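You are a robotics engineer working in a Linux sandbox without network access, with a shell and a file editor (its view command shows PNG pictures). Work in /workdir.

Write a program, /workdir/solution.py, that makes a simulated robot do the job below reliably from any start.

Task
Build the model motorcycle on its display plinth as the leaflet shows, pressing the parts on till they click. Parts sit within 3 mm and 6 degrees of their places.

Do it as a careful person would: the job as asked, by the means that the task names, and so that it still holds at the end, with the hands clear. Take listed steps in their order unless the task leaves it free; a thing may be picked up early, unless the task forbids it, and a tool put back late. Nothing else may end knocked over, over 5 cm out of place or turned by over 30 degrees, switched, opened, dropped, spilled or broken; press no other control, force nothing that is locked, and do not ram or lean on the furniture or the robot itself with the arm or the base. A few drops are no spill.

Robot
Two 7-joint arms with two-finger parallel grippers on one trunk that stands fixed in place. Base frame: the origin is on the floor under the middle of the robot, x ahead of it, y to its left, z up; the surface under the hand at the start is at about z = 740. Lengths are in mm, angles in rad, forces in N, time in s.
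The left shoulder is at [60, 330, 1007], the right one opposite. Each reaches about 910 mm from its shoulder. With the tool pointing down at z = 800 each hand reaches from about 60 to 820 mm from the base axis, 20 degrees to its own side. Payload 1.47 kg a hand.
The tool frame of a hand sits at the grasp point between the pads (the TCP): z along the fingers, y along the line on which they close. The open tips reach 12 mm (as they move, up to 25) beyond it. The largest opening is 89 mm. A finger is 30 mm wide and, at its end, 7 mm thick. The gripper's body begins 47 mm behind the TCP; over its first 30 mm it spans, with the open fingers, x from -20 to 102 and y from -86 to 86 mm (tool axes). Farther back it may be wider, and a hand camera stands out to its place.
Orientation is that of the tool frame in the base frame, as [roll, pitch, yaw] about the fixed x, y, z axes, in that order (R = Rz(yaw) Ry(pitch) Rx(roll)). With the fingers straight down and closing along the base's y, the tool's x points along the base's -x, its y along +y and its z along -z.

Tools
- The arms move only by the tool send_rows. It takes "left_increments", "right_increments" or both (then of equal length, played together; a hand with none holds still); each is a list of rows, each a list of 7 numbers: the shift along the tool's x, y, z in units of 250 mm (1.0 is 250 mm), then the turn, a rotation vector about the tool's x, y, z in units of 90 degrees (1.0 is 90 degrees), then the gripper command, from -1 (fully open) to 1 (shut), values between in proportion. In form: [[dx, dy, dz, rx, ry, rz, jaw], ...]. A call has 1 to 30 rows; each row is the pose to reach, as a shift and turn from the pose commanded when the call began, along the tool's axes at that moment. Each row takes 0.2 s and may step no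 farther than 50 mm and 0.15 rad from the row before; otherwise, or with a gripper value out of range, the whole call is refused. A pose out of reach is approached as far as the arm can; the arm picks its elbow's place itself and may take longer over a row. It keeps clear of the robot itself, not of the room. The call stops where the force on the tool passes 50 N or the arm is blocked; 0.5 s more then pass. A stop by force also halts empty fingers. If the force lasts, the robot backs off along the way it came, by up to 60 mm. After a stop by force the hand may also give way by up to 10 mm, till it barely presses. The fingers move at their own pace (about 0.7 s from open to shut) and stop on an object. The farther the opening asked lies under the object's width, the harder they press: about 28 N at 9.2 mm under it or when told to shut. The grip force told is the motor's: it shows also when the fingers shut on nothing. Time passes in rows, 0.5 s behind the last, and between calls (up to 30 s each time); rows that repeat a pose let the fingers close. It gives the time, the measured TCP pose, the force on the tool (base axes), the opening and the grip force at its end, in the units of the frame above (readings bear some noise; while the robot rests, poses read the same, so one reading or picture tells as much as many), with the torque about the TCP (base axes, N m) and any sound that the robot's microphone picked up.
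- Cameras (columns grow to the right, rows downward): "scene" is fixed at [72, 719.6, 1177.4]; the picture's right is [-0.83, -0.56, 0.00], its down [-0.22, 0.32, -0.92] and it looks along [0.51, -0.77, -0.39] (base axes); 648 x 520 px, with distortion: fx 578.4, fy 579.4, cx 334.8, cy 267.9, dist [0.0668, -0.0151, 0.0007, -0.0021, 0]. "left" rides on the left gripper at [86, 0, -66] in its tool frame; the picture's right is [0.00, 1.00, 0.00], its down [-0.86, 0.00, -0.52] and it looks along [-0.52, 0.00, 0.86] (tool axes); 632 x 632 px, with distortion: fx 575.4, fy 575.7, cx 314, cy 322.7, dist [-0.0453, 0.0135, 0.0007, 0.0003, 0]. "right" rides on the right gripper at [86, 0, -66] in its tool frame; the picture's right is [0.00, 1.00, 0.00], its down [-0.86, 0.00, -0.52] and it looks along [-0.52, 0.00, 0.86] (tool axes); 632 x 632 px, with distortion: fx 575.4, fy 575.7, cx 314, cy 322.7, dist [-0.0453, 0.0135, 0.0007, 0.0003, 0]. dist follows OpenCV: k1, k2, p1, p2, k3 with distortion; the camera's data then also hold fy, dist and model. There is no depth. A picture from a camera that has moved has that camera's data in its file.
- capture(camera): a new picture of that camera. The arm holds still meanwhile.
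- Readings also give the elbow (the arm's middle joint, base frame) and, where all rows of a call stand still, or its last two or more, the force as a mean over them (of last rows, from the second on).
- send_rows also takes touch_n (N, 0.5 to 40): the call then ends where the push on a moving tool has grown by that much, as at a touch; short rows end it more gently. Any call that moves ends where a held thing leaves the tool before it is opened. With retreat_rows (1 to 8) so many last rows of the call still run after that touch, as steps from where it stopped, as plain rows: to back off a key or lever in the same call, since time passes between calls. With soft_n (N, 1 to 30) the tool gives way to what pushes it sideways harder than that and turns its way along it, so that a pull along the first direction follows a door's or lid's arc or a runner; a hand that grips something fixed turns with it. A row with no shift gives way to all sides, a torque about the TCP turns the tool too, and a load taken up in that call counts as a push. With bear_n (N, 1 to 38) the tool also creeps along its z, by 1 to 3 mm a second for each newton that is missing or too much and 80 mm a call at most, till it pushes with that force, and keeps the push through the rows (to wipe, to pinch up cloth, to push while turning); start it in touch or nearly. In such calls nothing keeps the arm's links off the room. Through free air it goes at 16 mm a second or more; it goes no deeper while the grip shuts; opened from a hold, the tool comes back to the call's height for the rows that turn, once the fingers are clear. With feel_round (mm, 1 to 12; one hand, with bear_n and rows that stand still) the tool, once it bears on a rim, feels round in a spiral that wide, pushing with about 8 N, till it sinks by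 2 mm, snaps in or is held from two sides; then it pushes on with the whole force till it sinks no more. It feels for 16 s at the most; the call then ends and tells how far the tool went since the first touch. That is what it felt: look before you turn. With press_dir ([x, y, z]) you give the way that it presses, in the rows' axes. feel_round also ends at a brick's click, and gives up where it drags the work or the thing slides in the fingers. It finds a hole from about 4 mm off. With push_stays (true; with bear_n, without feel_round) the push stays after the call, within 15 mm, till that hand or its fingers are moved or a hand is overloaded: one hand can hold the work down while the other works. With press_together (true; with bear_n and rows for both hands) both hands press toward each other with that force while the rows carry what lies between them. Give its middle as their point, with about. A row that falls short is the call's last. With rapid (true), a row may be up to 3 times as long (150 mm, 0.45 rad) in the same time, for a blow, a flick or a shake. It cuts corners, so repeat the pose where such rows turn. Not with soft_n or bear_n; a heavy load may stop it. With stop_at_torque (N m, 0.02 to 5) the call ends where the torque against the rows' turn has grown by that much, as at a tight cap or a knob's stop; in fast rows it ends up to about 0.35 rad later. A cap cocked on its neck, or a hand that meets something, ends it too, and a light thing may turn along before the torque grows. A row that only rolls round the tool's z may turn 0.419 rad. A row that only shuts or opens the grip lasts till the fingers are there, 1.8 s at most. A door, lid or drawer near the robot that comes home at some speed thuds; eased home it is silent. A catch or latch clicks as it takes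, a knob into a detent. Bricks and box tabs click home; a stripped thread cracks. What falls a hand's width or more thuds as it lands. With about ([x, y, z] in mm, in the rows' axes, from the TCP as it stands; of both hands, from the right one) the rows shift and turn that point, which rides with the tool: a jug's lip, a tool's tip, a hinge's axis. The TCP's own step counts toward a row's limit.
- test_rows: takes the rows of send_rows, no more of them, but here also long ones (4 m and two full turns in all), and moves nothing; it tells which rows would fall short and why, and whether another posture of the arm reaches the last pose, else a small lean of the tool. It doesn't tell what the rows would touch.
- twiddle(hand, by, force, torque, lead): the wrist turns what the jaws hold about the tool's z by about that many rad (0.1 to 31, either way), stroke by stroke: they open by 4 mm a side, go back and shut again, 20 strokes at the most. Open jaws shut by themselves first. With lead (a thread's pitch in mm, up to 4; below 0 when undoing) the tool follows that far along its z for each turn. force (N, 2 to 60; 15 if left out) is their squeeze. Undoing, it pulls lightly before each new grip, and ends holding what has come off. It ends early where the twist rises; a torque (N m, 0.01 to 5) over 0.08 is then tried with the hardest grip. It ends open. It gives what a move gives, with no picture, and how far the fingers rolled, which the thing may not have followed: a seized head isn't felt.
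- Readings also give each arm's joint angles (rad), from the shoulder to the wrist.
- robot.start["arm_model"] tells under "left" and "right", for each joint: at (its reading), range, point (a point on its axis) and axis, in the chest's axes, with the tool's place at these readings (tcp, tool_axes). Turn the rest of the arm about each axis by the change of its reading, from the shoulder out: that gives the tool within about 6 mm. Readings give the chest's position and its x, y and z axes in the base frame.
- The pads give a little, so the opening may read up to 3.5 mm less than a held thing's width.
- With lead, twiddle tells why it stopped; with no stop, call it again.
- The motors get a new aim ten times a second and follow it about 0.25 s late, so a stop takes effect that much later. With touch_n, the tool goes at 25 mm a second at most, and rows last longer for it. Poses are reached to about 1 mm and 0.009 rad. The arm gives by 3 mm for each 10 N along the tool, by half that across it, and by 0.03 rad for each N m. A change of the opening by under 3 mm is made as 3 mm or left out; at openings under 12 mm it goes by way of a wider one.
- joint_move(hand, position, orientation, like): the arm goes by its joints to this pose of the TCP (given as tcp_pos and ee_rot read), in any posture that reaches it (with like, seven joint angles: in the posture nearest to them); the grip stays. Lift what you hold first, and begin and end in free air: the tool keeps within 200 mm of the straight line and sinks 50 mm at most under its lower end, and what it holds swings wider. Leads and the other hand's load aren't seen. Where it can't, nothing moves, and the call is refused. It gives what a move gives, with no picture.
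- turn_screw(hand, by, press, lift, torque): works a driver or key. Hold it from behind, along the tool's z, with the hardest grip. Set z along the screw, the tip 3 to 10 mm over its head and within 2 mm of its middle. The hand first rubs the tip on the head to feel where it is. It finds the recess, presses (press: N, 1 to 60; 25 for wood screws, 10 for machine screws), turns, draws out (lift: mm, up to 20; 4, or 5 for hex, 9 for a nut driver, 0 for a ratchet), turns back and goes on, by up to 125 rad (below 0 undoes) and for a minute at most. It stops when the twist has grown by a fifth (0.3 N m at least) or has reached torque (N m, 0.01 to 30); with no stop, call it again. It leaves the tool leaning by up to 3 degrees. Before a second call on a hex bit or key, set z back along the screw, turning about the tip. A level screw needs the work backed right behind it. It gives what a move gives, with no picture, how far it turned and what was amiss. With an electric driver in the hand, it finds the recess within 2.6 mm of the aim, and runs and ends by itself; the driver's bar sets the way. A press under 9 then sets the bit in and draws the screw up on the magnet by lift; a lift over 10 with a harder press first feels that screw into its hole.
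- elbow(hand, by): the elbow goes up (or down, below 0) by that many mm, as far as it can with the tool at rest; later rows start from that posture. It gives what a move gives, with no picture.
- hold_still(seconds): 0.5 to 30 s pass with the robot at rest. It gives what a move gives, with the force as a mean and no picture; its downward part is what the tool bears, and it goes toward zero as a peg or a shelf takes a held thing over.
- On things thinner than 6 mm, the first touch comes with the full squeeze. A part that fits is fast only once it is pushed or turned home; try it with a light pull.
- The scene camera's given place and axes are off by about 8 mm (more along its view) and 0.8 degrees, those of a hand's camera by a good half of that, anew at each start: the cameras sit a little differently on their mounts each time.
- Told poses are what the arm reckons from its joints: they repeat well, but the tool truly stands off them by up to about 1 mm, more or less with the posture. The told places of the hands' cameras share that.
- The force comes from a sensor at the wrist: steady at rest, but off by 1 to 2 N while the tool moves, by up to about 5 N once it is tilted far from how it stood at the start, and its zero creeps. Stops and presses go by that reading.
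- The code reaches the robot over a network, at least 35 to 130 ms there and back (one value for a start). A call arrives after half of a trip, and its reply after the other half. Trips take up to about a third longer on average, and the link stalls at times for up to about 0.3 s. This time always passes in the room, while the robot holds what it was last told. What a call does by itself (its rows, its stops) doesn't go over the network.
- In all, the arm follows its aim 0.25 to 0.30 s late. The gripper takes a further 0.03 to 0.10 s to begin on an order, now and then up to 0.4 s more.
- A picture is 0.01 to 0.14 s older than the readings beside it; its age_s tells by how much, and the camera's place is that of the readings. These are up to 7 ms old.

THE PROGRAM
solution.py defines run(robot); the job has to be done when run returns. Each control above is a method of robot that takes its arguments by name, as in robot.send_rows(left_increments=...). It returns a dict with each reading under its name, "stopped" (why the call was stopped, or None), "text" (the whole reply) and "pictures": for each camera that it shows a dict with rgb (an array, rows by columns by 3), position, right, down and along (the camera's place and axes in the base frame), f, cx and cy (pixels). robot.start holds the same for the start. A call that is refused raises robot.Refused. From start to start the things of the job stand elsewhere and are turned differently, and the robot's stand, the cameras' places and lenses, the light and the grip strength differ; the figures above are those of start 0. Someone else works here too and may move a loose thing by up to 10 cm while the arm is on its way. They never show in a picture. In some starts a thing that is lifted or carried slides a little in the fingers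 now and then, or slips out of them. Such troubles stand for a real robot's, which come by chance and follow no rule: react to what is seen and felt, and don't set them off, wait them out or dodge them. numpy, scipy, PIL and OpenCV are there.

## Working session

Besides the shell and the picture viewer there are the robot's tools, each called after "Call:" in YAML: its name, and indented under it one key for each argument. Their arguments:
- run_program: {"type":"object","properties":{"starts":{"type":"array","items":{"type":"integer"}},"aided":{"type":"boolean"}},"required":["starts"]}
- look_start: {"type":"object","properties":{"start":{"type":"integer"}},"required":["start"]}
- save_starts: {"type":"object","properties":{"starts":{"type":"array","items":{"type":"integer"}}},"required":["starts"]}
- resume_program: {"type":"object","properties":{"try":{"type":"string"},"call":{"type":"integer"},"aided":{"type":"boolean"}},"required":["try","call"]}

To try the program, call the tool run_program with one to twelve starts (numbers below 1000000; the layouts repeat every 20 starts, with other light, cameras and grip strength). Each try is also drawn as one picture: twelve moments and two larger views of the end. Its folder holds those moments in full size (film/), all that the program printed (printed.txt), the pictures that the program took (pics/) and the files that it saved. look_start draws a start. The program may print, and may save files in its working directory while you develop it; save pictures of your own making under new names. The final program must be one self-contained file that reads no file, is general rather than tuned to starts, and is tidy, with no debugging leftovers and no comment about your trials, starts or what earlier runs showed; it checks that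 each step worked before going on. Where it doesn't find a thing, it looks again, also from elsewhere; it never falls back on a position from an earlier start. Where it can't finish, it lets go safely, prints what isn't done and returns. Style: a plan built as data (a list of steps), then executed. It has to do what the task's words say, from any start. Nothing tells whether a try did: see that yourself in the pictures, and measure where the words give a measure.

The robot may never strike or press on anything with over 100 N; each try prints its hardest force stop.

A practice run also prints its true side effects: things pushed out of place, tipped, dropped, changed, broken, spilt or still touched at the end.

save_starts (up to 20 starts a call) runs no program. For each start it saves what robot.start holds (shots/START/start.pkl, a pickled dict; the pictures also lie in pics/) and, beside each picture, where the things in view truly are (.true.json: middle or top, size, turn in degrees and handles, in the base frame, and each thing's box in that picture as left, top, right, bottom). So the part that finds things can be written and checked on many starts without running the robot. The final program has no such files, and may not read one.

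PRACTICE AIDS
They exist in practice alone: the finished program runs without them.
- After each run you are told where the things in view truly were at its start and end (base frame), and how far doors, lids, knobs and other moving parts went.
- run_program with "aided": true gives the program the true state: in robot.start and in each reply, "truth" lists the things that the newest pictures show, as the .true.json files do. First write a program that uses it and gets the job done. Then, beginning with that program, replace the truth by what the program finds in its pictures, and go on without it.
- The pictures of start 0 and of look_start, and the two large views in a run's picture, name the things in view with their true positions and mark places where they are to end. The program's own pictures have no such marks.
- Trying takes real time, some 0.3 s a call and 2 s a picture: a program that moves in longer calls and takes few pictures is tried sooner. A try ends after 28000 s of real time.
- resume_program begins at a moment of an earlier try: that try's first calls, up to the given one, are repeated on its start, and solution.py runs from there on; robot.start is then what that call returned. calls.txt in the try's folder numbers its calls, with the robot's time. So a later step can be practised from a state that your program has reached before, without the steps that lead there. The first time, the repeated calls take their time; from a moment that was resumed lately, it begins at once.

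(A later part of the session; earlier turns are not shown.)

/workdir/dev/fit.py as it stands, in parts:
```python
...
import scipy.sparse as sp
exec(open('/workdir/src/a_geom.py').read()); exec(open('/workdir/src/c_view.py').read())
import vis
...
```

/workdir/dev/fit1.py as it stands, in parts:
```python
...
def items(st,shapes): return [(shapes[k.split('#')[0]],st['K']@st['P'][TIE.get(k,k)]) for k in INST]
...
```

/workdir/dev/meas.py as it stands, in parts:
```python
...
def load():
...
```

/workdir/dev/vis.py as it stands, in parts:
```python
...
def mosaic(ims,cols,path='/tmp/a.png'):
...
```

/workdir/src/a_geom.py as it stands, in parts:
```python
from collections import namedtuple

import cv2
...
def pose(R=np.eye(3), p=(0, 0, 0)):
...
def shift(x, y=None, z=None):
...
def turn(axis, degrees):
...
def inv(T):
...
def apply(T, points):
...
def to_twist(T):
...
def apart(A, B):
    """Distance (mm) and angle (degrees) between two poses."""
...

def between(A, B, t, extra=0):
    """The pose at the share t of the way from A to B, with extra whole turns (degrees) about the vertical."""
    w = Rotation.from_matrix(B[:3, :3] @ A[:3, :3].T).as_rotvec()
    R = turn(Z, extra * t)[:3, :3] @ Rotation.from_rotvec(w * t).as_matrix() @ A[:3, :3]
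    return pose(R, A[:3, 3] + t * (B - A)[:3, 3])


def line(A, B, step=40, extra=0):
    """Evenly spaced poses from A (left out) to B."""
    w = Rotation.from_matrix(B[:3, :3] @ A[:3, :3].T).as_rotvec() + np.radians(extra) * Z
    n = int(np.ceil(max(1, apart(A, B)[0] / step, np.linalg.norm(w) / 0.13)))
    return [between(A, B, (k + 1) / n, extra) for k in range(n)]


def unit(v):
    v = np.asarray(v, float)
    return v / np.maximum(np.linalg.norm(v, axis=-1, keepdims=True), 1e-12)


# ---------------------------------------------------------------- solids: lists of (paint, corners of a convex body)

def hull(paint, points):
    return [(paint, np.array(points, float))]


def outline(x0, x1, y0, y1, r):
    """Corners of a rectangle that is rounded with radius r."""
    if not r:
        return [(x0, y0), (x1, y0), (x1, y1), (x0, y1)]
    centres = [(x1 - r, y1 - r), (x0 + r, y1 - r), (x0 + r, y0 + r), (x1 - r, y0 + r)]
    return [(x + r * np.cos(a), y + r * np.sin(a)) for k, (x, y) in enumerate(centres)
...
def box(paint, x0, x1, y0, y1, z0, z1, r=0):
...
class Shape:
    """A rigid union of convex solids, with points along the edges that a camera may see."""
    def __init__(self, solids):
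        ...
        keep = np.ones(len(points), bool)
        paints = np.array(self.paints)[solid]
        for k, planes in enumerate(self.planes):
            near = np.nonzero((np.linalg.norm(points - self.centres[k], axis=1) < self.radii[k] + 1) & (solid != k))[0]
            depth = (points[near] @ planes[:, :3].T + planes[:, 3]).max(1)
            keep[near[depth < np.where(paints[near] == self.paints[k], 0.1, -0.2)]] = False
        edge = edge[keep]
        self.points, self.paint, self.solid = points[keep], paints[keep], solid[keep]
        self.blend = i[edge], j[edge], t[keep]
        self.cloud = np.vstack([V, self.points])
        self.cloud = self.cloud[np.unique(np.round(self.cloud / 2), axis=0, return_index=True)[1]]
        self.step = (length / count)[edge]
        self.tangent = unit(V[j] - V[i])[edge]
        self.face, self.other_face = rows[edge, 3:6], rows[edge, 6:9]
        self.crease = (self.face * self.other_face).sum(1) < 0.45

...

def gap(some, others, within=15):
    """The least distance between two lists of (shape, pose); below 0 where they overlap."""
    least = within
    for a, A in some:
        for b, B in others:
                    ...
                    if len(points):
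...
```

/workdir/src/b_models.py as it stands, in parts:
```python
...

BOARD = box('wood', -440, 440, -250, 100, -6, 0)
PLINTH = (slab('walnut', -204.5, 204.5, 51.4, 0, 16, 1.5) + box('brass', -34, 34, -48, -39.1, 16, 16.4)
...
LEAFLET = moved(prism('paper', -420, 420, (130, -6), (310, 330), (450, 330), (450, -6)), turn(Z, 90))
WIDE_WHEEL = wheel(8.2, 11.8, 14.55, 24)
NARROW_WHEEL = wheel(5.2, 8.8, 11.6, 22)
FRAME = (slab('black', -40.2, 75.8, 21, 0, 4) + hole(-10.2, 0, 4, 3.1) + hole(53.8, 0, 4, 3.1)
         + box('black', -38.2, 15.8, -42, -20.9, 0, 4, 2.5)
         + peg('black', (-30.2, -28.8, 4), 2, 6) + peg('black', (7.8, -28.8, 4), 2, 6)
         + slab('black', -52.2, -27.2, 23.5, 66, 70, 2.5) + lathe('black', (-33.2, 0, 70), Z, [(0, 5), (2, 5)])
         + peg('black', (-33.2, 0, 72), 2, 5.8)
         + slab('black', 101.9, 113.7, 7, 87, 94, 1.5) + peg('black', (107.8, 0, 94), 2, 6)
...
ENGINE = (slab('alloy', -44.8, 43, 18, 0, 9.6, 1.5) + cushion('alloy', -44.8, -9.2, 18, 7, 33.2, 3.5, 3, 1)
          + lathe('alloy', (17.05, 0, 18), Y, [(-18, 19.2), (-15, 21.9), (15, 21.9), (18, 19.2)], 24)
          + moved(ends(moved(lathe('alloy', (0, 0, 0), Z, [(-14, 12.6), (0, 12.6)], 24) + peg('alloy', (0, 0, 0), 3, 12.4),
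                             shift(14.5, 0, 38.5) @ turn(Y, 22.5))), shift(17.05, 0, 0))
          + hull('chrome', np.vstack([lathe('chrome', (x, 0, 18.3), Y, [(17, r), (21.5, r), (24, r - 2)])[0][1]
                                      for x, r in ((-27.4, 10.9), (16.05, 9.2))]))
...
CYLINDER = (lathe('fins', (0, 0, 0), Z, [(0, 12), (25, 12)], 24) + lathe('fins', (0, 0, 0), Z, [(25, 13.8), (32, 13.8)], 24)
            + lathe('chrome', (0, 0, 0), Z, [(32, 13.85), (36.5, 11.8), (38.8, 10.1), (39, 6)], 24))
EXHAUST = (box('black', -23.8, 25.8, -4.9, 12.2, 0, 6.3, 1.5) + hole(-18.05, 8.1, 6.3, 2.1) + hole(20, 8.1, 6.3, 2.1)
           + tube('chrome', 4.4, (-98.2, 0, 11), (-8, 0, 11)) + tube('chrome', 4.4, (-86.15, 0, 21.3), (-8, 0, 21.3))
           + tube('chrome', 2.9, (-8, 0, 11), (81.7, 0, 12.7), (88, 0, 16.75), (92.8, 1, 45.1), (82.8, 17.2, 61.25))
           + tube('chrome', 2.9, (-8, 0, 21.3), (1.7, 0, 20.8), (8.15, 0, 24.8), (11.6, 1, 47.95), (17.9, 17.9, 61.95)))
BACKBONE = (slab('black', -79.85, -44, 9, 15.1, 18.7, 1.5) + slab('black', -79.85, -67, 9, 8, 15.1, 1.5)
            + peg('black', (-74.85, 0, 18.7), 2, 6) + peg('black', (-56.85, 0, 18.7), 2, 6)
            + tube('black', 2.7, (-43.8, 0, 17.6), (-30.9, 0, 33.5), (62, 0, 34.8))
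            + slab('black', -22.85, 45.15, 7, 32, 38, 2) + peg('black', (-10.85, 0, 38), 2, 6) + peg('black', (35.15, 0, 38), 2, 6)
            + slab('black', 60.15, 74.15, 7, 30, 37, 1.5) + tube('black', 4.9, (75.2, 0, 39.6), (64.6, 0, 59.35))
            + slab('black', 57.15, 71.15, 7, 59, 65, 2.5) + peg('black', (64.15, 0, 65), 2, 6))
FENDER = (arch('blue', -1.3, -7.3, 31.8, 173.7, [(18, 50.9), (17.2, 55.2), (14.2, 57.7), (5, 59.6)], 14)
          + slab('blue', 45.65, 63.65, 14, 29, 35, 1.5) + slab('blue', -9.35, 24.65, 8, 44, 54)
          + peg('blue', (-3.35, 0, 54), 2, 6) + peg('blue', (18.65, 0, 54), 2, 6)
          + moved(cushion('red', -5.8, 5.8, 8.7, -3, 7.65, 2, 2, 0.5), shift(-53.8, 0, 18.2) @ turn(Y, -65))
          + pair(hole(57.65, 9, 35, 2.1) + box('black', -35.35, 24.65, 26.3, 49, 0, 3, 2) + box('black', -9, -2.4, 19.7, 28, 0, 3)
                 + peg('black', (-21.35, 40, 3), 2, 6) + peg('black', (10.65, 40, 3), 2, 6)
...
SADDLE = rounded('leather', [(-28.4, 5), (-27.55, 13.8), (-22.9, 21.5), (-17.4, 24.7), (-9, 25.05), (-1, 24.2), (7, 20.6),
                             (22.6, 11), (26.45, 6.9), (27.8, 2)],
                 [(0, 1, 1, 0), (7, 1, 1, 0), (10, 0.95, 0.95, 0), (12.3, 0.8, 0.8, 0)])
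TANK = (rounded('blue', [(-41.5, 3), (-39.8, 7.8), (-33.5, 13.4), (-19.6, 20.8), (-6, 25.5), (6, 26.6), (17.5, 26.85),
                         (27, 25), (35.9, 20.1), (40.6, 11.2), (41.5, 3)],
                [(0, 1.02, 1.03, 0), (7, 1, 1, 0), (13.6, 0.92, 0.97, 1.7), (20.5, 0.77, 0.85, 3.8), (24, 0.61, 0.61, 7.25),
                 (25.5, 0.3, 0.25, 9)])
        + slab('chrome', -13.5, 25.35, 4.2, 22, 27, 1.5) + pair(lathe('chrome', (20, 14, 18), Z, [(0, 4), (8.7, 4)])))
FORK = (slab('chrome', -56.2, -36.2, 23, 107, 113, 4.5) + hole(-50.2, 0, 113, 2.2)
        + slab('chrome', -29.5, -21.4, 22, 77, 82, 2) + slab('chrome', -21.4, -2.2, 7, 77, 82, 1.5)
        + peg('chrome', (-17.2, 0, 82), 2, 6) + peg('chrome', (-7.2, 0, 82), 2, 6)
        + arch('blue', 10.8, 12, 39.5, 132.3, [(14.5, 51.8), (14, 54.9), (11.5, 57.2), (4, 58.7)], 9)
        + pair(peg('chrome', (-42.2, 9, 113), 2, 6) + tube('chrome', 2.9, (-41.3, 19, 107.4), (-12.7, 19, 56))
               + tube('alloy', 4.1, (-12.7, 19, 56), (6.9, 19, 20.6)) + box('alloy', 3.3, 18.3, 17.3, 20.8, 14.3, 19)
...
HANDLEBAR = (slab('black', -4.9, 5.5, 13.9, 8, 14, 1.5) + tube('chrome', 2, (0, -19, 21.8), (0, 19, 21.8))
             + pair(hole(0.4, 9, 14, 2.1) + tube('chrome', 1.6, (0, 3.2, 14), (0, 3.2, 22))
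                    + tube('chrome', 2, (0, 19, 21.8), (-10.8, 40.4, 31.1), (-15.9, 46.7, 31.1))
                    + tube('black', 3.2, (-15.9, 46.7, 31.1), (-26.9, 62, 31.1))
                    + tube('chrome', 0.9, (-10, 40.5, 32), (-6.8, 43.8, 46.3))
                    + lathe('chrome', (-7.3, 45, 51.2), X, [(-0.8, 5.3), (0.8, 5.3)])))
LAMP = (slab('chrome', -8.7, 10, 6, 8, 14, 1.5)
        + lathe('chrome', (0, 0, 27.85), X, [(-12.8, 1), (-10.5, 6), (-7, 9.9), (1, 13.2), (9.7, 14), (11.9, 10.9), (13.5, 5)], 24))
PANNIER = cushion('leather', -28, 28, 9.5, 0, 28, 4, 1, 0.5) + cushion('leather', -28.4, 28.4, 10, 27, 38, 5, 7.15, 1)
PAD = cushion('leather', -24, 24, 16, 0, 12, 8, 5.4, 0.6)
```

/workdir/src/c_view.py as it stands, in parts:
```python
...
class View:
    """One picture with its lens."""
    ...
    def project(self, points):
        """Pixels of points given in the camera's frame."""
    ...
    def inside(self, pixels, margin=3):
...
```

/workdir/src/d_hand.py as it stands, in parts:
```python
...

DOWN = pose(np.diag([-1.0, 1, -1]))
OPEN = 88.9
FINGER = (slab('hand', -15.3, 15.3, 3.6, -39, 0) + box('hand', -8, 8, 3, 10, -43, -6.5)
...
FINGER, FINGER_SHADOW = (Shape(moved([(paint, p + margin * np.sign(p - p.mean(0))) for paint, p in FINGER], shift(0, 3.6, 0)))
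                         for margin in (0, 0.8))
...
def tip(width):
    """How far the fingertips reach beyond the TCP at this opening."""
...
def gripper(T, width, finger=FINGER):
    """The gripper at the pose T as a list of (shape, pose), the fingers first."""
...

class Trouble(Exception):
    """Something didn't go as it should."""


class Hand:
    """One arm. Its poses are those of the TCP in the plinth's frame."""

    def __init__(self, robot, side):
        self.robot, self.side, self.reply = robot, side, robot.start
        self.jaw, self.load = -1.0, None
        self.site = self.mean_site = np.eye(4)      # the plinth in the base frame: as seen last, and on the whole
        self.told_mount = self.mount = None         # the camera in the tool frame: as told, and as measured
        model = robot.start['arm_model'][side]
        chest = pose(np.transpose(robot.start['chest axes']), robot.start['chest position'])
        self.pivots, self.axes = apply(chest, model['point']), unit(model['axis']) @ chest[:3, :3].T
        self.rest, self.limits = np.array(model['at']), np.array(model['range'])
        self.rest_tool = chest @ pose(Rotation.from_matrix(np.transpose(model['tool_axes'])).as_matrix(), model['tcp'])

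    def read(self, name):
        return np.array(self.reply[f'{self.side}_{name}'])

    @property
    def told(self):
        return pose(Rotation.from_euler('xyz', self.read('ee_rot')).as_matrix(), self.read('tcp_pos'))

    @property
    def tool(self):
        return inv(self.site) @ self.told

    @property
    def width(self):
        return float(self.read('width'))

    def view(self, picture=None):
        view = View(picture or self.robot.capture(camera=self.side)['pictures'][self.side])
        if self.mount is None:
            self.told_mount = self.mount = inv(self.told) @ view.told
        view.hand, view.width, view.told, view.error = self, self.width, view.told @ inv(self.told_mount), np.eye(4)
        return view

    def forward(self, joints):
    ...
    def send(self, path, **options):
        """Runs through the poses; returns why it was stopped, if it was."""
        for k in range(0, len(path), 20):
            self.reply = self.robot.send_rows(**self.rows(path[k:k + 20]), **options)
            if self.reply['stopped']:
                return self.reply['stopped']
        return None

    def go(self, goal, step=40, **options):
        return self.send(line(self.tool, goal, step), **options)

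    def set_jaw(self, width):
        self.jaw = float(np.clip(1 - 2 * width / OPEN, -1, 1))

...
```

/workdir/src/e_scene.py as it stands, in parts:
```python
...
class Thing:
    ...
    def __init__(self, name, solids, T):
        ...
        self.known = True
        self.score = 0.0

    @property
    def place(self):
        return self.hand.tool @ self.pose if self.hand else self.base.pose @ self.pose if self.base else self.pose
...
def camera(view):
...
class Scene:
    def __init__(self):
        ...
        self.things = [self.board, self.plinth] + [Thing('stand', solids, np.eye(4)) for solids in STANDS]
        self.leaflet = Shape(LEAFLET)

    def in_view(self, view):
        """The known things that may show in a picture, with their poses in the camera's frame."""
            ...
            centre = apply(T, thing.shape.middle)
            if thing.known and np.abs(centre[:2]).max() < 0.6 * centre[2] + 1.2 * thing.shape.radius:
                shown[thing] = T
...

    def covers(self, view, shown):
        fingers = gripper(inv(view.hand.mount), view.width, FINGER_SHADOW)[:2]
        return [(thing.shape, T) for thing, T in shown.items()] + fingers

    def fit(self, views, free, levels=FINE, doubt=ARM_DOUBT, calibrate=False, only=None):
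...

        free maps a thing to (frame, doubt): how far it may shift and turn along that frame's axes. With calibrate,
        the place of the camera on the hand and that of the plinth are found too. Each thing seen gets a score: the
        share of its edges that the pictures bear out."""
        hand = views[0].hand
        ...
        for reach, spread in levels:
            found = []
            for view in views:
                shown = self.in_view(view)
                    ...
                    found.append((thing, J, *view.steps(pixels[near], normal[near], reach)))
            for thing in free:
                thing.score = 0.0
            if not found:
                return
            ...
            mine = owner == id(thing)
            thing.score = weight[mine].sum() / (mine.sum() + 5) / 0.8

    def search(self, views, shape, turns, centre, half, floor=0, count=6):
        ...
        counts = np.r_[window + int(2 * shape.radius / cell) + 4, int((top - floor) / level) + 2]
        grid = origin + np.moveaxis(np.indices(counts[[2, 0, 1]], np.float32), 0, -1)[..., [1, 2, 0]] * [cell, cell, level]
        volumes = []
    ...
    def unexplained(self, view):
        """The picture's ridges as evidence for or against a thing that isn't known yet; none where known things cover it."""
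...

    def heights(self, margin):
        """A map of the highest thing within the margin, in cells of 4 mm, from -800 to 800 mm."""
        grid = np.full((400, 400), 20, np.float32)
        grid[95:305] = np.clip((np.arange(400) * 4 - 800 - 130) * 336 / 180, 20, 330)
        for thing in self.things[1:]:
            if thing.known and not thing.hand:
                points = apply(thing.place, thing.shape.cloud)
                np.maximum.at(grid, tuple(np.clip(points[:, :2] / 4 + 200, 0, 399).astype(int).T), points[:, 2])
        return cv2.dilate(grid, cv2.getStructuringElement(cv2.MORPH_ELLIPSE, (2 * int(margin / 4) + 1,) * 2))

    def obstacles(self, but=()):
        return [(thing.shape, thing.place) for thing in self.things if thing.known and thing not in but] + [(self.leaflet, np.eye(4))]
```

Call:
run_program:
  starts: [1,3,4]

```text
start 1: the program ran to its end; ended at 13 s after 9 calls; force stops 0; side effects: none; picture: runs/017_start1/film.png
truly, at the start (base frame, mm): wide wheel middle [598.0, 208.0, 799.0], turned -86.0 degrees; narrow wheel middle [643.0, -430.0, 799.0], turned -86.0 degrees; finned cylinder middle [464.0, -307.0, 765.0], turned -86.0 degrees; finned cylinder middle [402.0, -311.0, 765.0], turned -86.0 degrees; pillion pad middle [392.0, 154.0, 752.0], turned -86.0 degrees; leather pannier middle [322.0, 244.0, 764.0], turned -86.0 degrees; leather pannier middle [329.0, 150.0, 764.0], turned -86.0 degrees; main frame middle [430.0, -12.0, 796.0], turned -86.0 degrees; engine block middle [449.0, -218.0, 771.0], turned -86.0 degrees; twin exhaust middle [348.0, -38.0, 778.0], turned -86.0 degrees; frame backbone middle [499.0, -458.0, 785.0], turned -86.0 degrees; rear fender middle [483.0, 205.0, 776.0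], turned -86.0 degrees; painted tank middle [362.0, -213.0, 760.0], turned -86.0 degrees; rider saddle middle [385.0, 253.0, 752.0], turned -86.0 degrees; front fork middle [572.0, -465.0, 807.0], turned -86.0 degrees; round headlamp middle [395.0, -397.0, 771.0], turned -86.0 degrees
truly, at the end (base frame, mm): wide wheel middle [598.0, 208.0, 799.0], turned -86.0 degrees; narrow wheel middle [643.0, -430.0, 799.0], turned -86.0 degrees; finned cylinder middle [464.0, -307.0, 765.0], turned -86.0 degrees; finned cylinder middle [402.0, -311.0, 765.0], turned -86.0 degrees; pillion pad middle [392.0, 154.0, 752.0], turned -86.0 degrees; leather pannier middle [322.0, 244.0, 764.0], turned -86.0 degrees; leather pannier middle [329.0, 150.0, 764.0], turned -86.0 degrees; main frame middle [430.0, -12.0, 796.0], turned -86.0 degrees; engine block middle [449.0, -218.0, 771.0], turned -86.0 degrees; twin exhaust middle [348.0, -38.0, 778.0], turned -86.0 degrees; frame backbone middle [499.0, -458.0, 785.0], turned -86.0 degrees; rear fender middle [483.0, 205.0, 776.0], turned -86.0 degrees; painted tank middle [362.0, -213.0, 760.0], turned -86.0 degrees; rider saddle middle [385.0, 253.0, 752.0], turned -86.0 degrees; front fork middle [572.0, -465.0, 807.0], turned -86.0 degrees; round headlamp middle [395.0, -397.0, 771.0], turned -86.0 degrees
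arrived (np.float64(1.075917755968804), np.float64(0.24694153593389914)) (np.float64(0.7723890515495897), np.float64(0.15804667225081384)) [ 1.25 -0.31 -0.72  2.3   0.68  0.78 -3.05] [ 1.69 -0.96 -1.03  2.23 -0.24  0.94 -2.38]
   call 2 test_rows {} {'every row is in reach': ''}
V90 parallel every row is in reach
arrived (np.float64(1.50000000000006), np.float64(0.14695754406758318)) (np.float64(1.1575836902789678), np.float64(0.04709487012055406)) [ 1.9  -1.58 -1.55  2.59 -0.06  0.22 -3.06] [ 1.55 -1.32 -1.49  2.59  0.46  0.6  -1.87]
   call 4 test_rows {} {'every row is in reach': ''}
facing crossed every row is in reach
real [ 430.1  -14.5 1019.8] [ 429.8   26.1 1019. ] 6]
right_wrist_force: [0.1, 0.3, 0.0]
right_moment: [0.04, 0.12, 0.16]
right_width: 49.9
right_finger_force: 0.2
right_joint angles: [1.939, -1.408, -1.466, 2.56, 0.527, 0.227, -1.932]
right_elbow: [211.9, -580.1, 1060.0]
right joints allow a turn about the tool's z of: [5.411, -2.269]
chest position: [0.0, -0.1, 1007.0]
chest axes: [[1.0, 0.0001, 0.0], [-0.0001, 1.0, -0.0001], [0.0, 0.0001, 1.0]]
arrived (np.float64(0.17320508075694382), np.float64(0.3794559699116715)) (np.float64(0.5830951894844785), np.float64(0.016503327860415182)) [ 1.9  -1.42 -1.47  2.58  0.47  0.24 -1.88] [ 1.55 -1.33 -1.49  2.58  0.44  0.6  -1.86]
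   call 9 test_rows {} {'every row is in reach': ''}
facing parallel every row is in reach

start 3: the program ran to its end; ended at 13 s after 9 calls; force stops 0; side effects: none; picture: runs/017_start3/film.png
truly, at the start (base frame, mm): wide wheel middle [671.0, 138.0, 799.0], turned -92.0 degrees; narrow wheel middle [643.0, -501.0, 799.0], turned -92.0 degrees; finned cylinder middle [479.0, -359.0, 765.0], turned -92.0 degrees; finned cylinder middle [417.0, -356.0, 765.0], turned -92.0 degrees; pillion pad middle [460.0, 107.0, 752.0], turned -92.0 degrees; leather pannier middle [401.0, 205.0, 764.0], turned -92.0 degrees; leather pannier middle [397.0, 110.0, 764.0], turned -92.0 degrees; main frame middle [479.0, -62.0, 796.0], turned -92.0 degrees; engine block middle [474.0, -269.0, 771.0], turned -92.0 degrees; twin exhaust middle [395.0, -78.0, 778.0], turned -92.0 degrees; frame backbone middle [498.0, -513.0, 785.0], turned -92.0 degrees; rear fender middle [556.0, 147.0, 776.0], turned -92.0 degrees; painted tank middle [389.0, -254.0, 760.0], turned -92.0 degrees; rider saddle middle [464.0, 206.0, 752.0], turned -92.0 degrees; front fork middle [569.0, -528.0, 807.0], turned -92.0 degrees; round headlamp middle [401.0, -440.0, 771.0], turned -92.0 degrees
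truly, at the end (base frame, mm): wide wheel middle [671.0, 138.0, 799.0], turned -92.0 degrees; narrow wheel middle [643.0, -501.0, 799.0], turned -92.0 degrees; finned cylinder middle [479.0, -359.0, 765.0], turned -92.0 degrees; finned cylinder middle [417.0, -356.0, 765.0], turned -92.0 degrees; pillion pad middle [460.0, 107.0, 752.0], turned -92.0 degrees; leather pannier middle [401.0, 205.0, 764.0], turned -92.0 degrees; leather pannier middle [397.0, 110.0, 764.0], turned -92.0 degrees; main frame middle [479.0, -62.0, 796.0], turned -92.0 degrees; engine block middle [474.0, -269.0, 771.0], turned -92.0 degrees; twin exhaust middle [395.0, -78.0, 778.0], turned -92.0 degrees; frame backbone middle [498.0, -513.0, 785.0], turned -92.0 degrees; rear fender middle [556.0, 147.0, 776.0], turned -92.0 degrees; painted tank middle [389.0, -254.0, 760.0], turned -92.0 degrees; rider saddle middle [464.0, 206.0, 752.0], turned -92.0 degrees; front fork middle [569.0, -528.0, 807.0], turned -92.0 degrees; round headlamp middle [401.0, -440.0, 771.0], turned -92.0 degrees
arrived (np.float64(1.0014679610135684), np.float64(0.09193021466361762)) (np.float64(0.822135468337722), np.float64(0.26275324330428634)) [ 1.26 -0.32 -0.73  2.3   0.68  0.78 -3.05] [ 1.69 -0.96 -1.03  2.23 -0.24  0.95 -2.38]
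   call 2 test_rows {} {'every row is in reach': ''}
V90 parallel every row is in reach
arrived (np.float64(0.9949874371065752), np.float64(0.21766409109262977)) (np.float64(1.4899664425751846), np.float64(0.36541766458449476)) [ 1.9  -1.57 -1.54  2.59 -0.07  0.22 -3.04] [ 1.55 -1.33 -1.49  2.59  0.45  0.6  -1.88]
   call 4 test_rows {} {'every row is in reach': ''}
facing crossed every row is in reach
real [ 430.6  -14.1 1019.3] [ 430.3   25.3 1020.9] , -1.565, -2.306]
right_wrist_force: [-0.4, 0.4, -1.0]
right_moment: [0.18, 0.09, 0.0]
right_width: 50.2
right_finger_force: 0.0
right_joint angles: [1.943, -1.421, -1.47, 2.562, 0.52, 0.216, -1.934]
right_elbow: [214.2, -580.1, 1055.9]
right joints allow a turn about the tool's z of: [5.411, -2.269]
chest position: [0.1, 0.3, 1006.9]
chest axes: [[1.0, 0.0, 0.0], [0.0, 1.0, 0.0], [0.0, 0.0, 1.0]]
arrived (np.float64(0.5385164807134746), np.float64(0.38957565989516885)) (np.float64(0.7348469228350086), np.float64(0.51178741980893)) [ 1.9  -1.42 -1.47  2.57  0.5   0.25 -1.91] [ 1.55 -1.33 -1.49  2.58  0.43  0.61 -1.85]
   call 9 test_rows {} {'every row is in reach': ''}
facing parallel every row is in reach

start 4: the program ran to its end; ended at 13 s after 9 calls; force stops 0; side effects: none; picture: runs/017_start4/film.png
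truly, at the start (base frame, mm): wide wheel middle [623.0, 313.0, 799.0], turned -84.0 degrees; narrow wheel middle [684.0, -324.0, 799.0], turned -84.0 degrees; finned cylinder middle [502.0, -206.0, 765.0], turned -84.0 degrees; finned cylinder middle [440.0, -212.0, 765.0], turned -84.0 degrees; pillion pad middle [417.0, 253.0, 752.0], turned -84.0 degrees; leather pannier middle [346.0, 342.0, 764.0], turned -84.0 degrees; leather pannier middle [355.0, 247.0, 764.0], turned -84.0 degrees; main frame middle [460.0, 88.0, 796.0], turned -84.0 degrees; engine block middle [484.0, -117.0, 771.0], turned -84.0 degrees; twin exhaust middle [379.0, 60.0, 778.0], turned -84.0 degrees; frame backbone middle [542.0, -355.0, 785.0], turned -84.0 degrees; rear fender middle [508.0, 306.0, 776.0], turned -84.0 degrees; painted tank middle [398.0, -114.0, 760.0], turned -84.0 degrees; rider saddle middle [408.0, 352.0, 752.0], turned -84.0 degrees; front fork middle [614.0, -361.0, 807.0], turned -84.0 degrees; round headlamp middle [435.0, -297.0, 771.0], turned -84.0 degrees
truly, at the end (base frame, mm): wide wheel middle [623.0, 313.0, 799.0], turned -84.0 degrees; narrow wheel middle [684.0, -324.0, 799.0], turned -84.0 degrees; finned cylinder middle [502.0, -206.0, 765.0], turned -84.0 degrees; finned cylinder middle [440.0, -212.0, 765.0], turned -84.0 degrees; pillion pad middle [417.0, 253.0, 752.0], turned -84.0 degrees; leather pannier middle [346.0, 342.0, 764.0], turned -84.0 degrees; leather pannier middle [355.0, 247.0, 764.0], turned -84.0 degrees; main frame middle [460.0, 88.0, 796.0], turned -84.0 degrees; engine block middle [484.0, -117.0, 771.0], turned -84.0 degrees; twin exhaust middle [379.0, 60.0, 778.0], turned -84.0 degrees; frame backbone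 middle [542.0, -355.0, 785.0], turned -84.0 degrees; rear fender middle [508.0, 306.0, 776.0], turned -84.0 degrees; painted tank middle [398.0, -114.0, 760.0], turned -84.0 degrees; rider saddle middle [408.0, 352.0, 752.0], turned -84.0 degrees; front fork middle [614.0, -361.0, 807.0], turned -84.0 degrees; round headlamp middle [435.0, -297.0, 771.0], turned -84.0 degrees
arrived (np.float64(0.24480499983738602), np.float64(0.23584424211358868)) (np.float64(0.7803302616776544), np.float64(0.10832814445553539)) [ 1.24 -0.31 -0.71  2.3   0.69  0.78 -3.05] [ 1.28 -0.58 -0.82  2.23  0.33  0.96 -2.81]
   call 2 test_rows {} {'every row is in reach': ''}
V90 parallel every row is in reach
arrived (np.float64(0.3464101615138953), np.float64(0.12008848674721119)) (np.float64(1.1045361017186408), np.float64(0.10358140002047471)) [ 1.91 -1.58 -1.55  2.59 -0.06  0.21 -3.06] [ 1.51 -0.65 -1.5   2.5   1.13  1.07 -2.34]
   call 4 test_rows {} {'every row is in reach': ''}
facing crossed every row is in reach
real [ 430.7  -14.  1019.8] [ 429.8   24.8 1019.8] 6, -1.569, 2.987]
right_wrist_force: [0.4, 0.8, 0.0]
right_moment: [0.01, 0.0, 0.06]
right_width: 50.0
right_finger_force: 0.0
right_joint angles: [1.883, -0.653, -1.517, 2.45, 1.433, 0.841, -2.489]
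right_elbow: [164.1, -481.2, 1240.9]
right joints allow a turn about the tool's z of: [5.411, -0.524]
chest position: [-0.2, 0.1, 1007.2]
chest axes: [[1.0, 0.0, 0.0], [0.0, 1.0, 0.0], [0.0, 0.0, 1.0]]
arrived (np.float64(0.8062257748298723), np.float64(0.14555359924879918)) (np.float64(0.7681145747868854), np.float64(0.13825001987623198)) [ 1.9  -1.43 -1.48  2.57  0.45  0.25 -1.87] [ 1.5  -0.67 -1.49  2.5   1.13  1.06 -2.34]
   call 9 test_rows {} {'every row is in reach': ''}
facing parallel every row is in reach
```

```bash
cd /workdir; for r in runs/01[789]_start*; do stat -c '%n %w | %y' $r/{printed.txt,film.png}; done; sed -n '20,34p' /tmp/top.log
```

```text
runs/017_start1/printed.txt 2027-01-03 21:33:21.623864814 +0000 | 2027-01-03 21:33:33.952071462 +0000
runs/017_start1/film.png 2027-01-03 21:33:38.879684073 +0000 | 1970-01-01 00:00:00.000000000 +0000
runs/017_start3/printed.txt 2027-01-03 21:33:22.405402783 +0000 | 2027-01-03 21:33:34.458825085 +0000
runs/017_start3/film.png 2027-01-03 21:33:39.343684093 +0000 | 1970-01-01 00:00:00.000000000 +0000
runs/017_start4/printed.txt 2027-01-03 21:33:22.211518155 +0000 | 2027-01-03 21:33:34.551683891 +0000
runs/017_start4/film.png 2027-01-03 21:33:39.563684102 +0000 | 1970-01-01 00:00:00.000000000 +0000
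    4 root       0 -20       0      0      0 I   0.0   0.0   0:00.00 kworker/R+
21:33:10
    1 root      10 -10   64856  12968  10192 S   0.0   0.3   0:06.81 process_a+
    2 root      20   0       0      0      0 S   0.0   0.0   0:00.00 kthreadd
    3 root      20   0       0      0      0 S   0.0   0.0   0:00.00 pool_work+
    4 root       0 -20       0      0      0 I   0.0   0.0   0:00.00 kworker/R+
21:33:15
  919 root      20   0   23024  17308   5556 S   5.0   0.4   0:13.15 python3.13
    1 root      10 -10   64852  12964  10192 S   0.0   0.3   0:06.82 process_a+
    2 root      20   0       0      0      0 S   0.0   0.0   0:00.00 kthreadd
    3 root      20   0       0      0      0 S   0.0   0.0   0:00.00 pool_work+
21:33:20
    1 root      10 -10   64856  12968  10192 S   0.0   0.3   0:06.83 process_a+
    2 root      20   0       0      0      0 S   0.0   0.0   0:00.00 kthreadd
    3 root      20   0       0      0      0 S   0.0   0.0   0:00.00 pool_work+
```

```bash
cd /workdir; grep '#####' runs/009_start1/printed.txt | tr '\n' ';'; cp -r src src_old; python - <<'E'
import re
s=open('src/a_geom.py').read()
a=s.index('def between('); b=s.index('def unit(')
s=s[:a]+'''def line(A, B, step=40, extra=0):
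    """Evenly spaced poses from A (left out) to B: z swings the short way, the rest (and extra degrees) is a roll about it."""
    axis = np.cross(A[:3, 2], B[:3, 2])
    swing = np.degrees(np.arctan2(np.linalg.norm(axis), A[:3, 2] @ B[:3, 2]))
    roll = np.degrees(to_twist(inv(turn(unit(axis), swing) @ A) @ B)[5]) + extra
    n = int(np.ceil(max(1, apart(A, B)[0] / step, np.hypot(swing, roll) / 8)))
    return [pose((turn(unit(axis), t * swing) @ A @ turn(Z, t * roll))[:3, :3], (A + t * (B - A))[:3, 3])
            for t in np.linspace(0, 1, n + 1)[1:]]


def about(point, T):
    return shift(point) @ T @ inv(shift(point))


def slant(T):
    """How far (degrees) the z axis is from pointing straight down."""
    return np.degrees(np.arccos(np.clip(-T[..., 2, 2], -1, 1)))


'''+s[b:]
s=s.replace("        self.blend = i[edge], j[edge], t[keep]\n","        self.blend = i[edge], j[edge], t[keep]  #dev\n")
s=s.replace("from collections import namedtuple\n","import re\nfrom collections import namedtuple\nfrom functools import cached_property, lru_cache\nfrom itertools import product\n")
s=s.replace('''

def gap(some''','''
    @cached_property
    def rests(self):
        """The turns in which the shape can lie on a flat top."""
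        outer = ConvexHull(self.vertices)
        volumes = [ConvexHull(corners).volume for corners in self.corners]
        weight = np.average([corners.mean(0) for corners in self.corners], 0, volumes)
        normals = outer.equations[:, :3]
        heights = -(normals @ weight + outer.equations[:, 3])
        downs = []
        for k in np.argsort(heights):
            if heights[k] < heights[normals @ normals[k] > 0.97].min() + 0.01 and all(normals[k] @ d < 0.97 for d in downs):
                downs.append(normals[k])
        return [DOWN @ inv(facing(down)) for down in downs]

    def depths(self, frame, axis):
        """Where lines along the frame's y, through a square grid over its z and x, enter and leave the shape."""
        near, far = np.full((2, len(axis), len(axis)), [[[999]], [[-999]]], np.float32)
        for planes, corners in zip(self.planes, self.corners):
            x, _, z = apply(inv(frame), corners).T
            cells = np.ix_((axis >= z.min()) & (axis <= z.max()), (axis >= x.min()) & (axis <= x.max()))
            a, b, c, d = (planes @ frame).T
            b = np.where(np.abs(b) < 1e-6, 1e-6, b)
            y = -(a * axis[cells[1]][..., None] + c * axis[cells[0]][..., None] + d) / b
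            enter, leave = y[..., b < 0].max(-1), y[..., b > 0].min(-1)
            near[cells] = np.minimum(near[cells], np.where(enter < leave, enter, 999))
            far[cells] = np.maximum(far[cells], np.where(enter < leave, leave, -999))
        return near, far


def gap(some''')
s=s.replace('''    return v / np.maximum(np.linalg.norm(v, axis=-1, keepdims=True), 1e-12)
''','''    return v / np.maximum(np.linalg.norm(v, axis=-1, keepdims=True), 1e-12)


def facing(z, x=None):
    """A frame with the given z axis, its x axis as near as can be to the given one."""
    z = unit(z)
    if x is None or np.linalg.norm(np.cross(z, x)) < 1e-3:
        x = X if abs(z[0]) < 0.9 else Y
    y = unit(np.cross(z, x))
    return pose(np.c_[np.cross(y, z), y, z])


DOWN = facing(-Z, -X)
''')
open('src/a_geom.py','w').write(s.rstrip()+'\n\n\n')
s=open('src/b_models.py').read()
s=s.replace("BOARD = box(","TABLE = box('table', -900, 900, -500, 500, -40, -6)\nBOARD = box(")
open('src/b_models.py','w').write(s.rstrip()+'\n\n\n')

s=open('src/d_hand.py').read()
s=s.replace("DOWN = pose(np.diag([-1.0, 1, -1]))\n","")
a=s.index('class Trouble')
s=s[:a]+'''class Trouble(Exception):
    """Something didn't go as it should."""


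class Link:
    """The robot, with its latest readings and the sounds of the clips so far."""

    def __init__(self, robot):
        self.robot, self.reply, self.sounds = robot, robot.start, []

    def call(self, name, **arguments):
        try:
            self.reply = getattr(self.robot, name)(**arguments)
        except self.robot.Refused as refusal:
            raise Trouble(f'{name} was refused: {refusal}') from refusal
        self.sounds += re.findall('snap|pop', str(self.reply.get('heard')))
        return self.reply['stopped']


class Hand:
    """One arm. Its poses are those of the TCP in the board's frame."""

    def __init__(self, link, side):
        self.link, self.side, self.sign = link, side, 1 if side == 'left' else -1
        self.other = None
        self.jaw, self.load, self.load_width = -1.0, None, 0
        self.site = self.mean_site = np.eye(4)      # the board in the base frame: as seen last, and on the whole
        start = link.robot.start
        self.told_mount = self.mount = inv(self.told) @ View(start['pictures'][side]).told     # the camera on the tool
        model = start['arm_model'][side]
        chest = pose(np.transpose(start['chest axes']), start['chest position'])
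        self.pivots, self.axes = apply(chest, model['point']), unit(model['axis']) @ chest[:3, :3].T
        self.rest, self.limits = np.array(model['at']), np.array(model['range'])
        self.rest_tool = chest @ pose(Rotation.from_matrix(np.transpose(model['tool_axes'])).as_matrix(), model['tcp'])

    def read(self, name):
        return np.array(self.link.reply[f'{self.side}_{name}'])

    @property
    def told(self):
        return pose(Rotation.from_euler('xyz', self.read('ee_rot')).as_matrix(), self.read('tcp_pos'))

    @property
    def tool(self):
        return inv(self.site) @ self.told

    @property
    def width(self):
        return float(self.read('width'))

    @property
    def force(self):
        return self.read('wrist_force') @ self.site[:3, :3]

    @property
    def shoulder(self):
        return apply(inv(self.site), self.pivots[1])

    def bodies(self, T):
        """The gripper and what it holds, with the tool at T."""
        return gripper(T, self.width) + ([(self.load.shape, T @ self.load.pose)] if self.load else [])

    def view(self, picture=None):
        view = View(picture or self.link.robot.capture(camera=self.side)['pictures'][self.side])
        view.hand, view.width, view.told, view.error = self, self.width, view.told @ inv(self.told_mount), np.eye(4)
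        view.other = inv(self.other.tool) @ self.tool, self.other.width
        return view

    def forward(self, joints):
        """The tool's pose (base frame) at these joint angles, and its Jacobian."""
        R, p, pivots, axes = np.eye(3), np.zeros(3), np.zeros((7, 3)), np.zeros((7, 3))
        for k, step in enumerate(Rotation.from_rotvec(self.axes * (joints - self.rest)[:, None]).as_matrix()):
            pivots[k], axes[k] = R @ self.pivots[k] + p, R @ self.axes[k]
            R = R @ step
            p = pivots[k] - R @ self.pivots[k]
        T = pose(R, p) @ self.rest_tool
        return T, np.c_[np.cross(axes, T[:3, 3] - pivots) / 300, axes].T

    def follow(self, path, joints=None):
        """The joint angles at the end of a path, or None where it leaves the arm's reach."""
        joints = self.read('joint angles') if joints is None else joints
        for goal in path:
            goal = self.site @ goal
            for _ in range(12):
                T, J = self.forward(joints)
                miss = np.r_[(goal - T)[:3, 3] / 300, Rotation.from_matrix(goal[:3, :3] @ T[:3, :3].T).as_rotvec()]
                if np.abs(miss).max() < 0.005:
                    break
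                ease = 1 - ((joints - self.limits.mean(1)) / np.ptp(self.limits, axis=1) * 2) ** 6 * 0.95
                step = ease * (J.T @ np.linalg.solve(J * ease @ J.T + 1e-3 * np.eye(6), miss))
                joints = np.clip(joints + step, self.limits[:, 0] + 0.05, self.limits[:, 1] - 0.05)
            else:
                return None
        return joints

    def reaches(self, T):
        """Whether the arm, set out from its first posture, gets to T and can draw back from there, with some to spare."""
        spare = shift(10 * unit((T[:3, 3] - self.shoulder) * [1, 1, 0])) @ T
        return any(self.follow(line(inv(self.site) @ self.rest_tool, spare, 60, extra)[::2]
                               + [spare @ shift(0, 0, -70), spare], self.rest) is not None for extra in (0, 360, -360))

    def rows(self, path):
        back = inv(self.tool)
        rows = [[*map(float, to_twist(back @ T) / np.repeat([250, np.pi / 2], 3)), self.jaw] for T in path]
        return {f'{self.side}_increments': rows}

    def send(self, path, **options):
        """Runs through the poses; returns why it was stopped, if it was."""
        for k in range(0, len(path), 20):
            if k and apart(self.tool, path[k - 1])[0] > 4:
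                return 'the arm fell short'
            if k and apart(self.tool, path[k])[1] > 8.4:
                path = path[:k] + path[k - 1:]
            stopped = self.link.call('send_rows', **self.rows(path[k:k + 20]), **options)
            self.check_load()
            if stopped:
                return stopped
        return None

    def check_load(self):
        if self.load and self.width < max(self.load_width - 2.5, 1.2):
            self.link.call('send_rows', **self.rows([self.tool] * 2))
            self.load_width = self.width
            if self.width < 1.2:
                part = self.let_go()
                part.known = False
                raise Trouble(f'the {part.name} slipped out of the fingers')

    def go(self, goal, step=40, **options):
        return self.send(line(self.tool, goal, step), **options)

    def set_jaw(self, width):
        self.jaw = float(np.clip(1 - 2 * width / OPEN, -1, 1))

    def spread(self, width):
        self.set_jaw(width)
        for _ in range(3):
            self.send([self.tool] * 2)
            if self.width > width - 3.5 if width else self.read('finger_force') > 15:
                return

    def take(self, part):
        part.pose, part.hand, part.base = inv(self.tool) @ part.place, self, None
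        self.load, self.load_width = part, self.width

    def let_go(self):
        part, self.load = self.load, None
        if part.hand is self:
            part.pose, part.hand = part.place, None
        return part


'''
s=s.replace('''        for k in range(0, len(path), 20):
            if k and apart(self.tool, path[k - 1])[0] > 4:
                return 'the arm fell short'
            if k and apart(self.tool, path[k])[1] > 8.4:
                path = path[:k] + path[k - 1:]
            stopped = self.link.call('send_rows', **self.rows(path[k:k + 20]), **options)
            self.check_load()
            if stopped:
                return stopped
        return None
''','''        for k in range(0, len(path), 19):
            piece = line(self.tool, path[k], 49) + path[k + 1:k + 19]
            if len(piece) > 20:
                return 'the arm fell short'
            stopped = self.link.call('send_rows', **self.rows(piece), **options)
            self.check_load()
            if stopped:
                return stopped
        return None
''').replace('''            piece = line(self.tool, path[k], 49) + path[k + 1:k + 19]
            if len(piece) > 20:
                return 'the arm fell short'
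            stopped = self.link.call('send_rows', **self.rows(piece), **options)
''','''            lead = line(self.tool, path[k], 49)
            if len(lead) > 2:
                return 'the arm fell short'
            stopped = self.link.call('send_rows', **self.rows(lead + path[k + 1:k + 19]), **options)
''')
open('src/d_hand.py','w').write(s)

s=open('src/e_scene.py').read()
s=s.replace('''    @property
    def middle(self):''','''    @property
    def shown(self):
        return self.known and (not self.base or self.base.known)

    @property
    def middle(self):''')
s=s.replace("        self.score = 0.0\n\n    @property\n    def place","        self.score, self.seen = 0.0, 0\n\n    @property\n    def place")
s=s.replace("        self.leaflet = Shape(LEAFLET)\n","        self.leaflet = Shape(LEAFLET)\n        self.floors = [(Shape(TABLE), np.eye(4)), (self.board.shape, np.eye(4))]\n")
s=s.replace("if thing.known and np.abs(centre","if thing.shown and np.abs(centre")
s=s.replace('''        return [(thing.shape, T) for thing, T in shown.items()] + fingers
''','''        tool, width = view.other
        other = gripper(inv(tool @ view.hand.mount), width, FINGER_SHADOW) if np.linalg.norm(tool[:3, 3]) < 300 else []
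        return [(thing.shape, T) for thing, T in shown.items()] + fingers + other
''')
s=s.replace("that of the plinth are found too. Each thing seen gets a score: the\n        share of its edges that the pictures bear out.","that of the board are found too. Each thing gets a score, the\n        share of its edges that the pictures bear out, and the number of its edge points that were seen.")
s=s.replace('''            for thing in free:
                thing.score = 0.0
''','''            for thing in only or self.things:
                thing.score, thing.seen = 0.0, 0
''')
s=s.replace("            thing.score = weight[mine].sum() / (mine.sum() + 5) / 0.8\n","            thing.score, thing.seen = weight[mine].sum() / (mine.sum() + 5) / 0.8, mine.sum()\n")
a=s.index("        grid = origin + np.moveaxis"); b=s.index("        found = []\n        for T in starts")
s=s[:a]+'''        grid = origin + np.moveaxis(np.indices([*counts[:2], 1]), 0, -1)[:, :, 0] * cell
        volumes = []
        for view in views:
            back, maps = inv(camera(view)), np.round(100 * self.unexplained(view)).astype(np.int8)
            maps[:, 0, 0] = 0
            volume = np.zeros((8, counts[2], *counts[:2]), np.int8)
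            for k in range(counts[2]):
                pixels = view.project(apply(back, grid + k * level * Z))
                u, v = np.moveaxis(np.where(view.inside(pixels)[..., None], pixels + 0.5, 0).astype(int), -1, 0)
                volume[:, k] = maps[:, v, u]
            volumes.append((view, back, np.lib.stride_tricks.sliding_window_view(volume, window, (2, 3))))
'''+s[b:]
a=s.index("    def heights(")
s=s[:a]+'''    def heights(self, margin):
        """A map of the highest thing within the margin, in cells of 4 mm, from -800 to 800 mm."""
        grid = np.full((400, 400), 20 if all(thing.known for thing in self.things) else 115, np.float32)
        grid[:, 232:] = np.maximum(grid[:, 232:], 90)
        grid[95:305] = np.maximum(grid[95:305], np.clip((np.arange(400) * 4 - 800 - 130) * 336 / 180, 0, 330))
        for thing in self.things[1:]:
            if thing.known and not thing.hand:
                points = apply(thing.place, thing.shape.cloud)
                np.maximum.at(grid, tuple(np.clip(points[:, :2] / 4 + 200, 0, 399).astype(int).T), points[:, 2])
        return cv2.dilate(grid, cv2.getStructuringElement(cv2.MORPH_ELLIPSE, (2 * int(margin / 4) + 1,) * 2))

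    def lifts(self, bodies, poses):
        """By how much the bodies, carried to each of the poses, have to be raised to pass over everything."""
        cloud = np.vstack([apply(T, shape.cloud[::4]) for shape, T in bodies])
        points = np.array([apply(T, cloud) for T in poses])
        i, j = np.moveaxis(np.clip(points[..., :2] / 4 + 200, 0, 399).astype(int), -1, 0)
        return (self.heights(14)[i, j] + 15 - points[..., 2]).max(1).clip(0)

    def obstacles(self, but=None):
        things = [thing for thing in self.things[1:] if thing.shown and thing is not but and not thing.hand]
        return [(thing.shape, thing.place) for thing in things] + [(self.leaflet, np.eye(4))]


'''
open('src/e_scene.py','w').write(s)
E
cat > src/f_plan.py <<'E'
# ---------------------------------------------------------------- the plan

Grip = namedtuple('Grip', 'tool width opening cost')
Press = namedtuple('Press', 'point yaw steadied', defaults=[False])
Step = namedtuple('Step', 'name solids laid seat depth grips press twins way', defaults=[None, (np.eye(4),), Z])
Step.__doc__ = """One part: its model, where the kit lays it on the board, its seat on the plinth, how deep its pegs go in,
how to hold it, where to press it if it has a clip, the turns that leave it the same, and the side that it comes in from."""


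def grips(tips, width, across=Y, spare=14):
    """Ways to hold an upright part from above with the fingertips about a point, closing along across."""
    T = shift(tips) @ facing(-Z, np.cross(across, -Z))
    return [Grip(T @ turn(Y, lean) @ turn(Z, flip) @ shift(0, 0, -tip(width)), width, width + spare, 6 * abs(lean) + flip / 4)
            for lean in (0, 15, -15, 30, -30) for flip in (0, 180)]


@lru_cache
def pinches(shape):
    """All ways to take a shape with the pads flat on opposite sides of it."""
    cell, found = 1.5, []
    axis = np.arange(-np.ceil(shape.radius / cell) - 14, np.ceil(shape.radius / cell) + 15) * cell
    centre = (len(axis) // 2,) * 2
    for closing in [np.eye(4)] + [turn(Y, a) @ turn(Z, 90) for a in range(0, 180, 30)]:
        depths = shape.depths(shift(shape.middle) @ closing, axis)
        for angle in range(0, 360, 15):
            spin = cv2.getRotationMatrix2D(centre, -angle, 1)
            near, far = (cv2.warpAffine(depth, spin, depth.shape, flags=cv2.INTER_NEAREST, borderMode=cv2.BORDER_REPLICATE)
                         for depth in depths)
            low, high = (reduce(depth, np.ones((36, 23)), anchor=(11, 34)) for reduce, depth in ((cv2.erode, near), (cv2.dilate, far)))
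            firm = cv2.dilate(far - near, np.r_[np.ones((10, 13)), np.zeros((3, 13))].astype(np.uint8), anchor=(6, 12))
            for i, j in 3 * np.argwhere(((firm > high - low - 1) & (firm > 2.5) & (firm < 70))[::3, ::3]):
                width, tips = float(firm[i, j]), np.array([axis[j], (low[i, j] + high[i, j]) / 2, axis[i]])
                tool = shift(shape.middle) @ closing @ turn(Y, angle) @ shift(tips - tip(width) * Z)
                found.append(Grip(tool, width, width + 12, np.linalg.norm(tips - 10 * Z) + 100 / width))
    return sorted(found, key=lambda grip: grip.cost)


HALF_TURN = (np.eye(4), turn(Z, 180))
SPIN = tuple(turn(Z, a) for a in range(0, 360, 15))
ROLL = tuple(about((0, 0, 53.2), turn(Y, a)) @ T for T in HALF_TURN for a in range(0, 360, 15))

PLAN = [
    Step('wide wheel', WIDE_WHEEL, (-320, 60), shift(-136, 0, 16), 20, grips((0, 0, 78), 29), twins=ROLL),
    Step('frame', FRAME, (-111.8, -120), shift(-29.8, 0, 36), 13, grips((-38, 0, 42), 47.6), Press((21.8, 0, 4), 0)),
    Step('engine', ENGINE, (95.8, -120), shift(-7.2, 0, 40), 10, grips((12, 1, 8), 46), Press((17, 0, 42), 90)),
    Step('rear cylinder', CYLINDER, (185, -110), shift(-4.65, 0, 78.5) @ turn(Y, -22.5), 13, grips((0, 0, 16), 27.6), twins=SPIN),
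    Step('front cylinder', CYLINDER, (185, -172), shift(24.35, 0, 78.5) @ turn(Y, 22.5), 13, grips((0, 0, 16), 27.6), twins=SPIN),
    Step('exhaust', EXHAUST, (-91.1, -213.4), shift(-42.1, -36.4, 40), 6,
         grips((8.1, -2, 29), 5.8, (0.96, -0.248, -0.133)), Press((-16, -8, 25.7), 90)),
    Step('backbone', BACKBONE, (338.15, -85), shift(10.85, 0, 100), 6, grips((14, 0, 25), 14, spare=10), Press((12, 0, 38), 0)),
    Step('fender', FENDER, (-324.65, -55), shift(-134.65, 0, 77), 6, grips((8, 0, 38.5), 36), Press((52.5, 0, 35), 90)),
    Step('saddle', SADDLE, (-378.7, -150), shift(-66, 0, 118.7), 6, grips((-8, 0, 1.5), 50), Press((8, 0, 12.3), 0)),
    Step('tank', TANK, (84, -205), shift(22.5, 0, 138), 6, grips((8, 0, 1.5), 55), Press((2, 0, 27), 0)),
    Step('narrow wheel', NARROW_WHEEL, (320, 60), shift(136, 0, 16), 20, grips((0, 0, 78), 23.2), twins=ROLL, way=(0.3, 0, 1)),
    Step('fork', FORK, (350.2, -13), shift(125.2, 0, 58), 10, grips((-40, 0, 95), 46), Press((-55, 0, 113), 90, True)),
    Step('lamp', LAMP, (269.5, -185), shift(112.5, 0, 132), 6, grips((6, 0, 18), 28), Press((6, 0, 41.8), 90, True)),
    Step('handlebar', HANDLEBAR, (384.7, -180), shift(82.6, 0, 163), 6,
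         grips((0.3, 0, 9.5), 10.4, X, spare=10), Press((0, 0, 23.8), 180, True)),
    Step('right pannier', PANNIER, (-375, -213), shift(-140, -40, 80), 6, grips((0, -5, 12), 56.8, X), twins=HALF_TURN),
    Step('left pannier', PANNIER, (-280, -213), shift(-140, 40, 80), 6, grips((0, 5, 12), 56.8, X), twins=HALF_TURN),
    Step('pillion pad', PAD, (-280, -150), shift(-127, 0, 131), 6, grips((0, 0, 1.5), 32), twins=HALF_TURN),
]


E
python - <<'E'
s=open('/workdir/src/f_plan.py').read()
s=s.replace("    T = shift(tips) @ facing(-Z, np.cross(across, -Z))\n","    x = np.cross(across, -Z)\n    T = shift(tips) @ facing(np.cross(x, across), x)\n")
open('/workdir/src/f_plan.py','w').write(s)
E
cd dev; python -c "
import vis,cv2
R='../runs/009_start1/'
vis.mosaic([cv2.resize(cv2.imread(R+f),None,fx=.667,fy=.667,interpolation=cv2.INTER_AREA) for f in ('o046_left_pannier.jpg','o048_left_pannier_after.jpg')]+[cv2.imread('../shots/6/pics/000_scene.png')],3,'/tmp/a.png')
" && echo ok
```

```text
##### wide wheel left cam [-1.  0.  0.];##### frame right cam [-1.  0.  0.];##### engine right cam [-1.  0.  0.];##### rear cylinder right cam [-1.  0.  0.];##### front cylinder right cam [-1.  0.  0.];##### exhaust right cam [0.25 0.97 0.  ];##### backbone right cam [-1.  0.  0.];##### fender left cam [-1.  0.  0.];##### saddle left cam [-1.  0.  0.];##### tank right cam [-1.  0.  0.];##### narrow wheel right cam [-1.  0.  0.];##### fork right cam [-1.  0.  0.];##### lamp right cam [-1.  0.  0.];##### handlebar right cam [0. 1. 0.];##### right pannier left cam [0. 1. 0.];##### left pannier left cam [0. 1. 0.];##### pillion pad left cam [-1.  0.  0.];ok
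```

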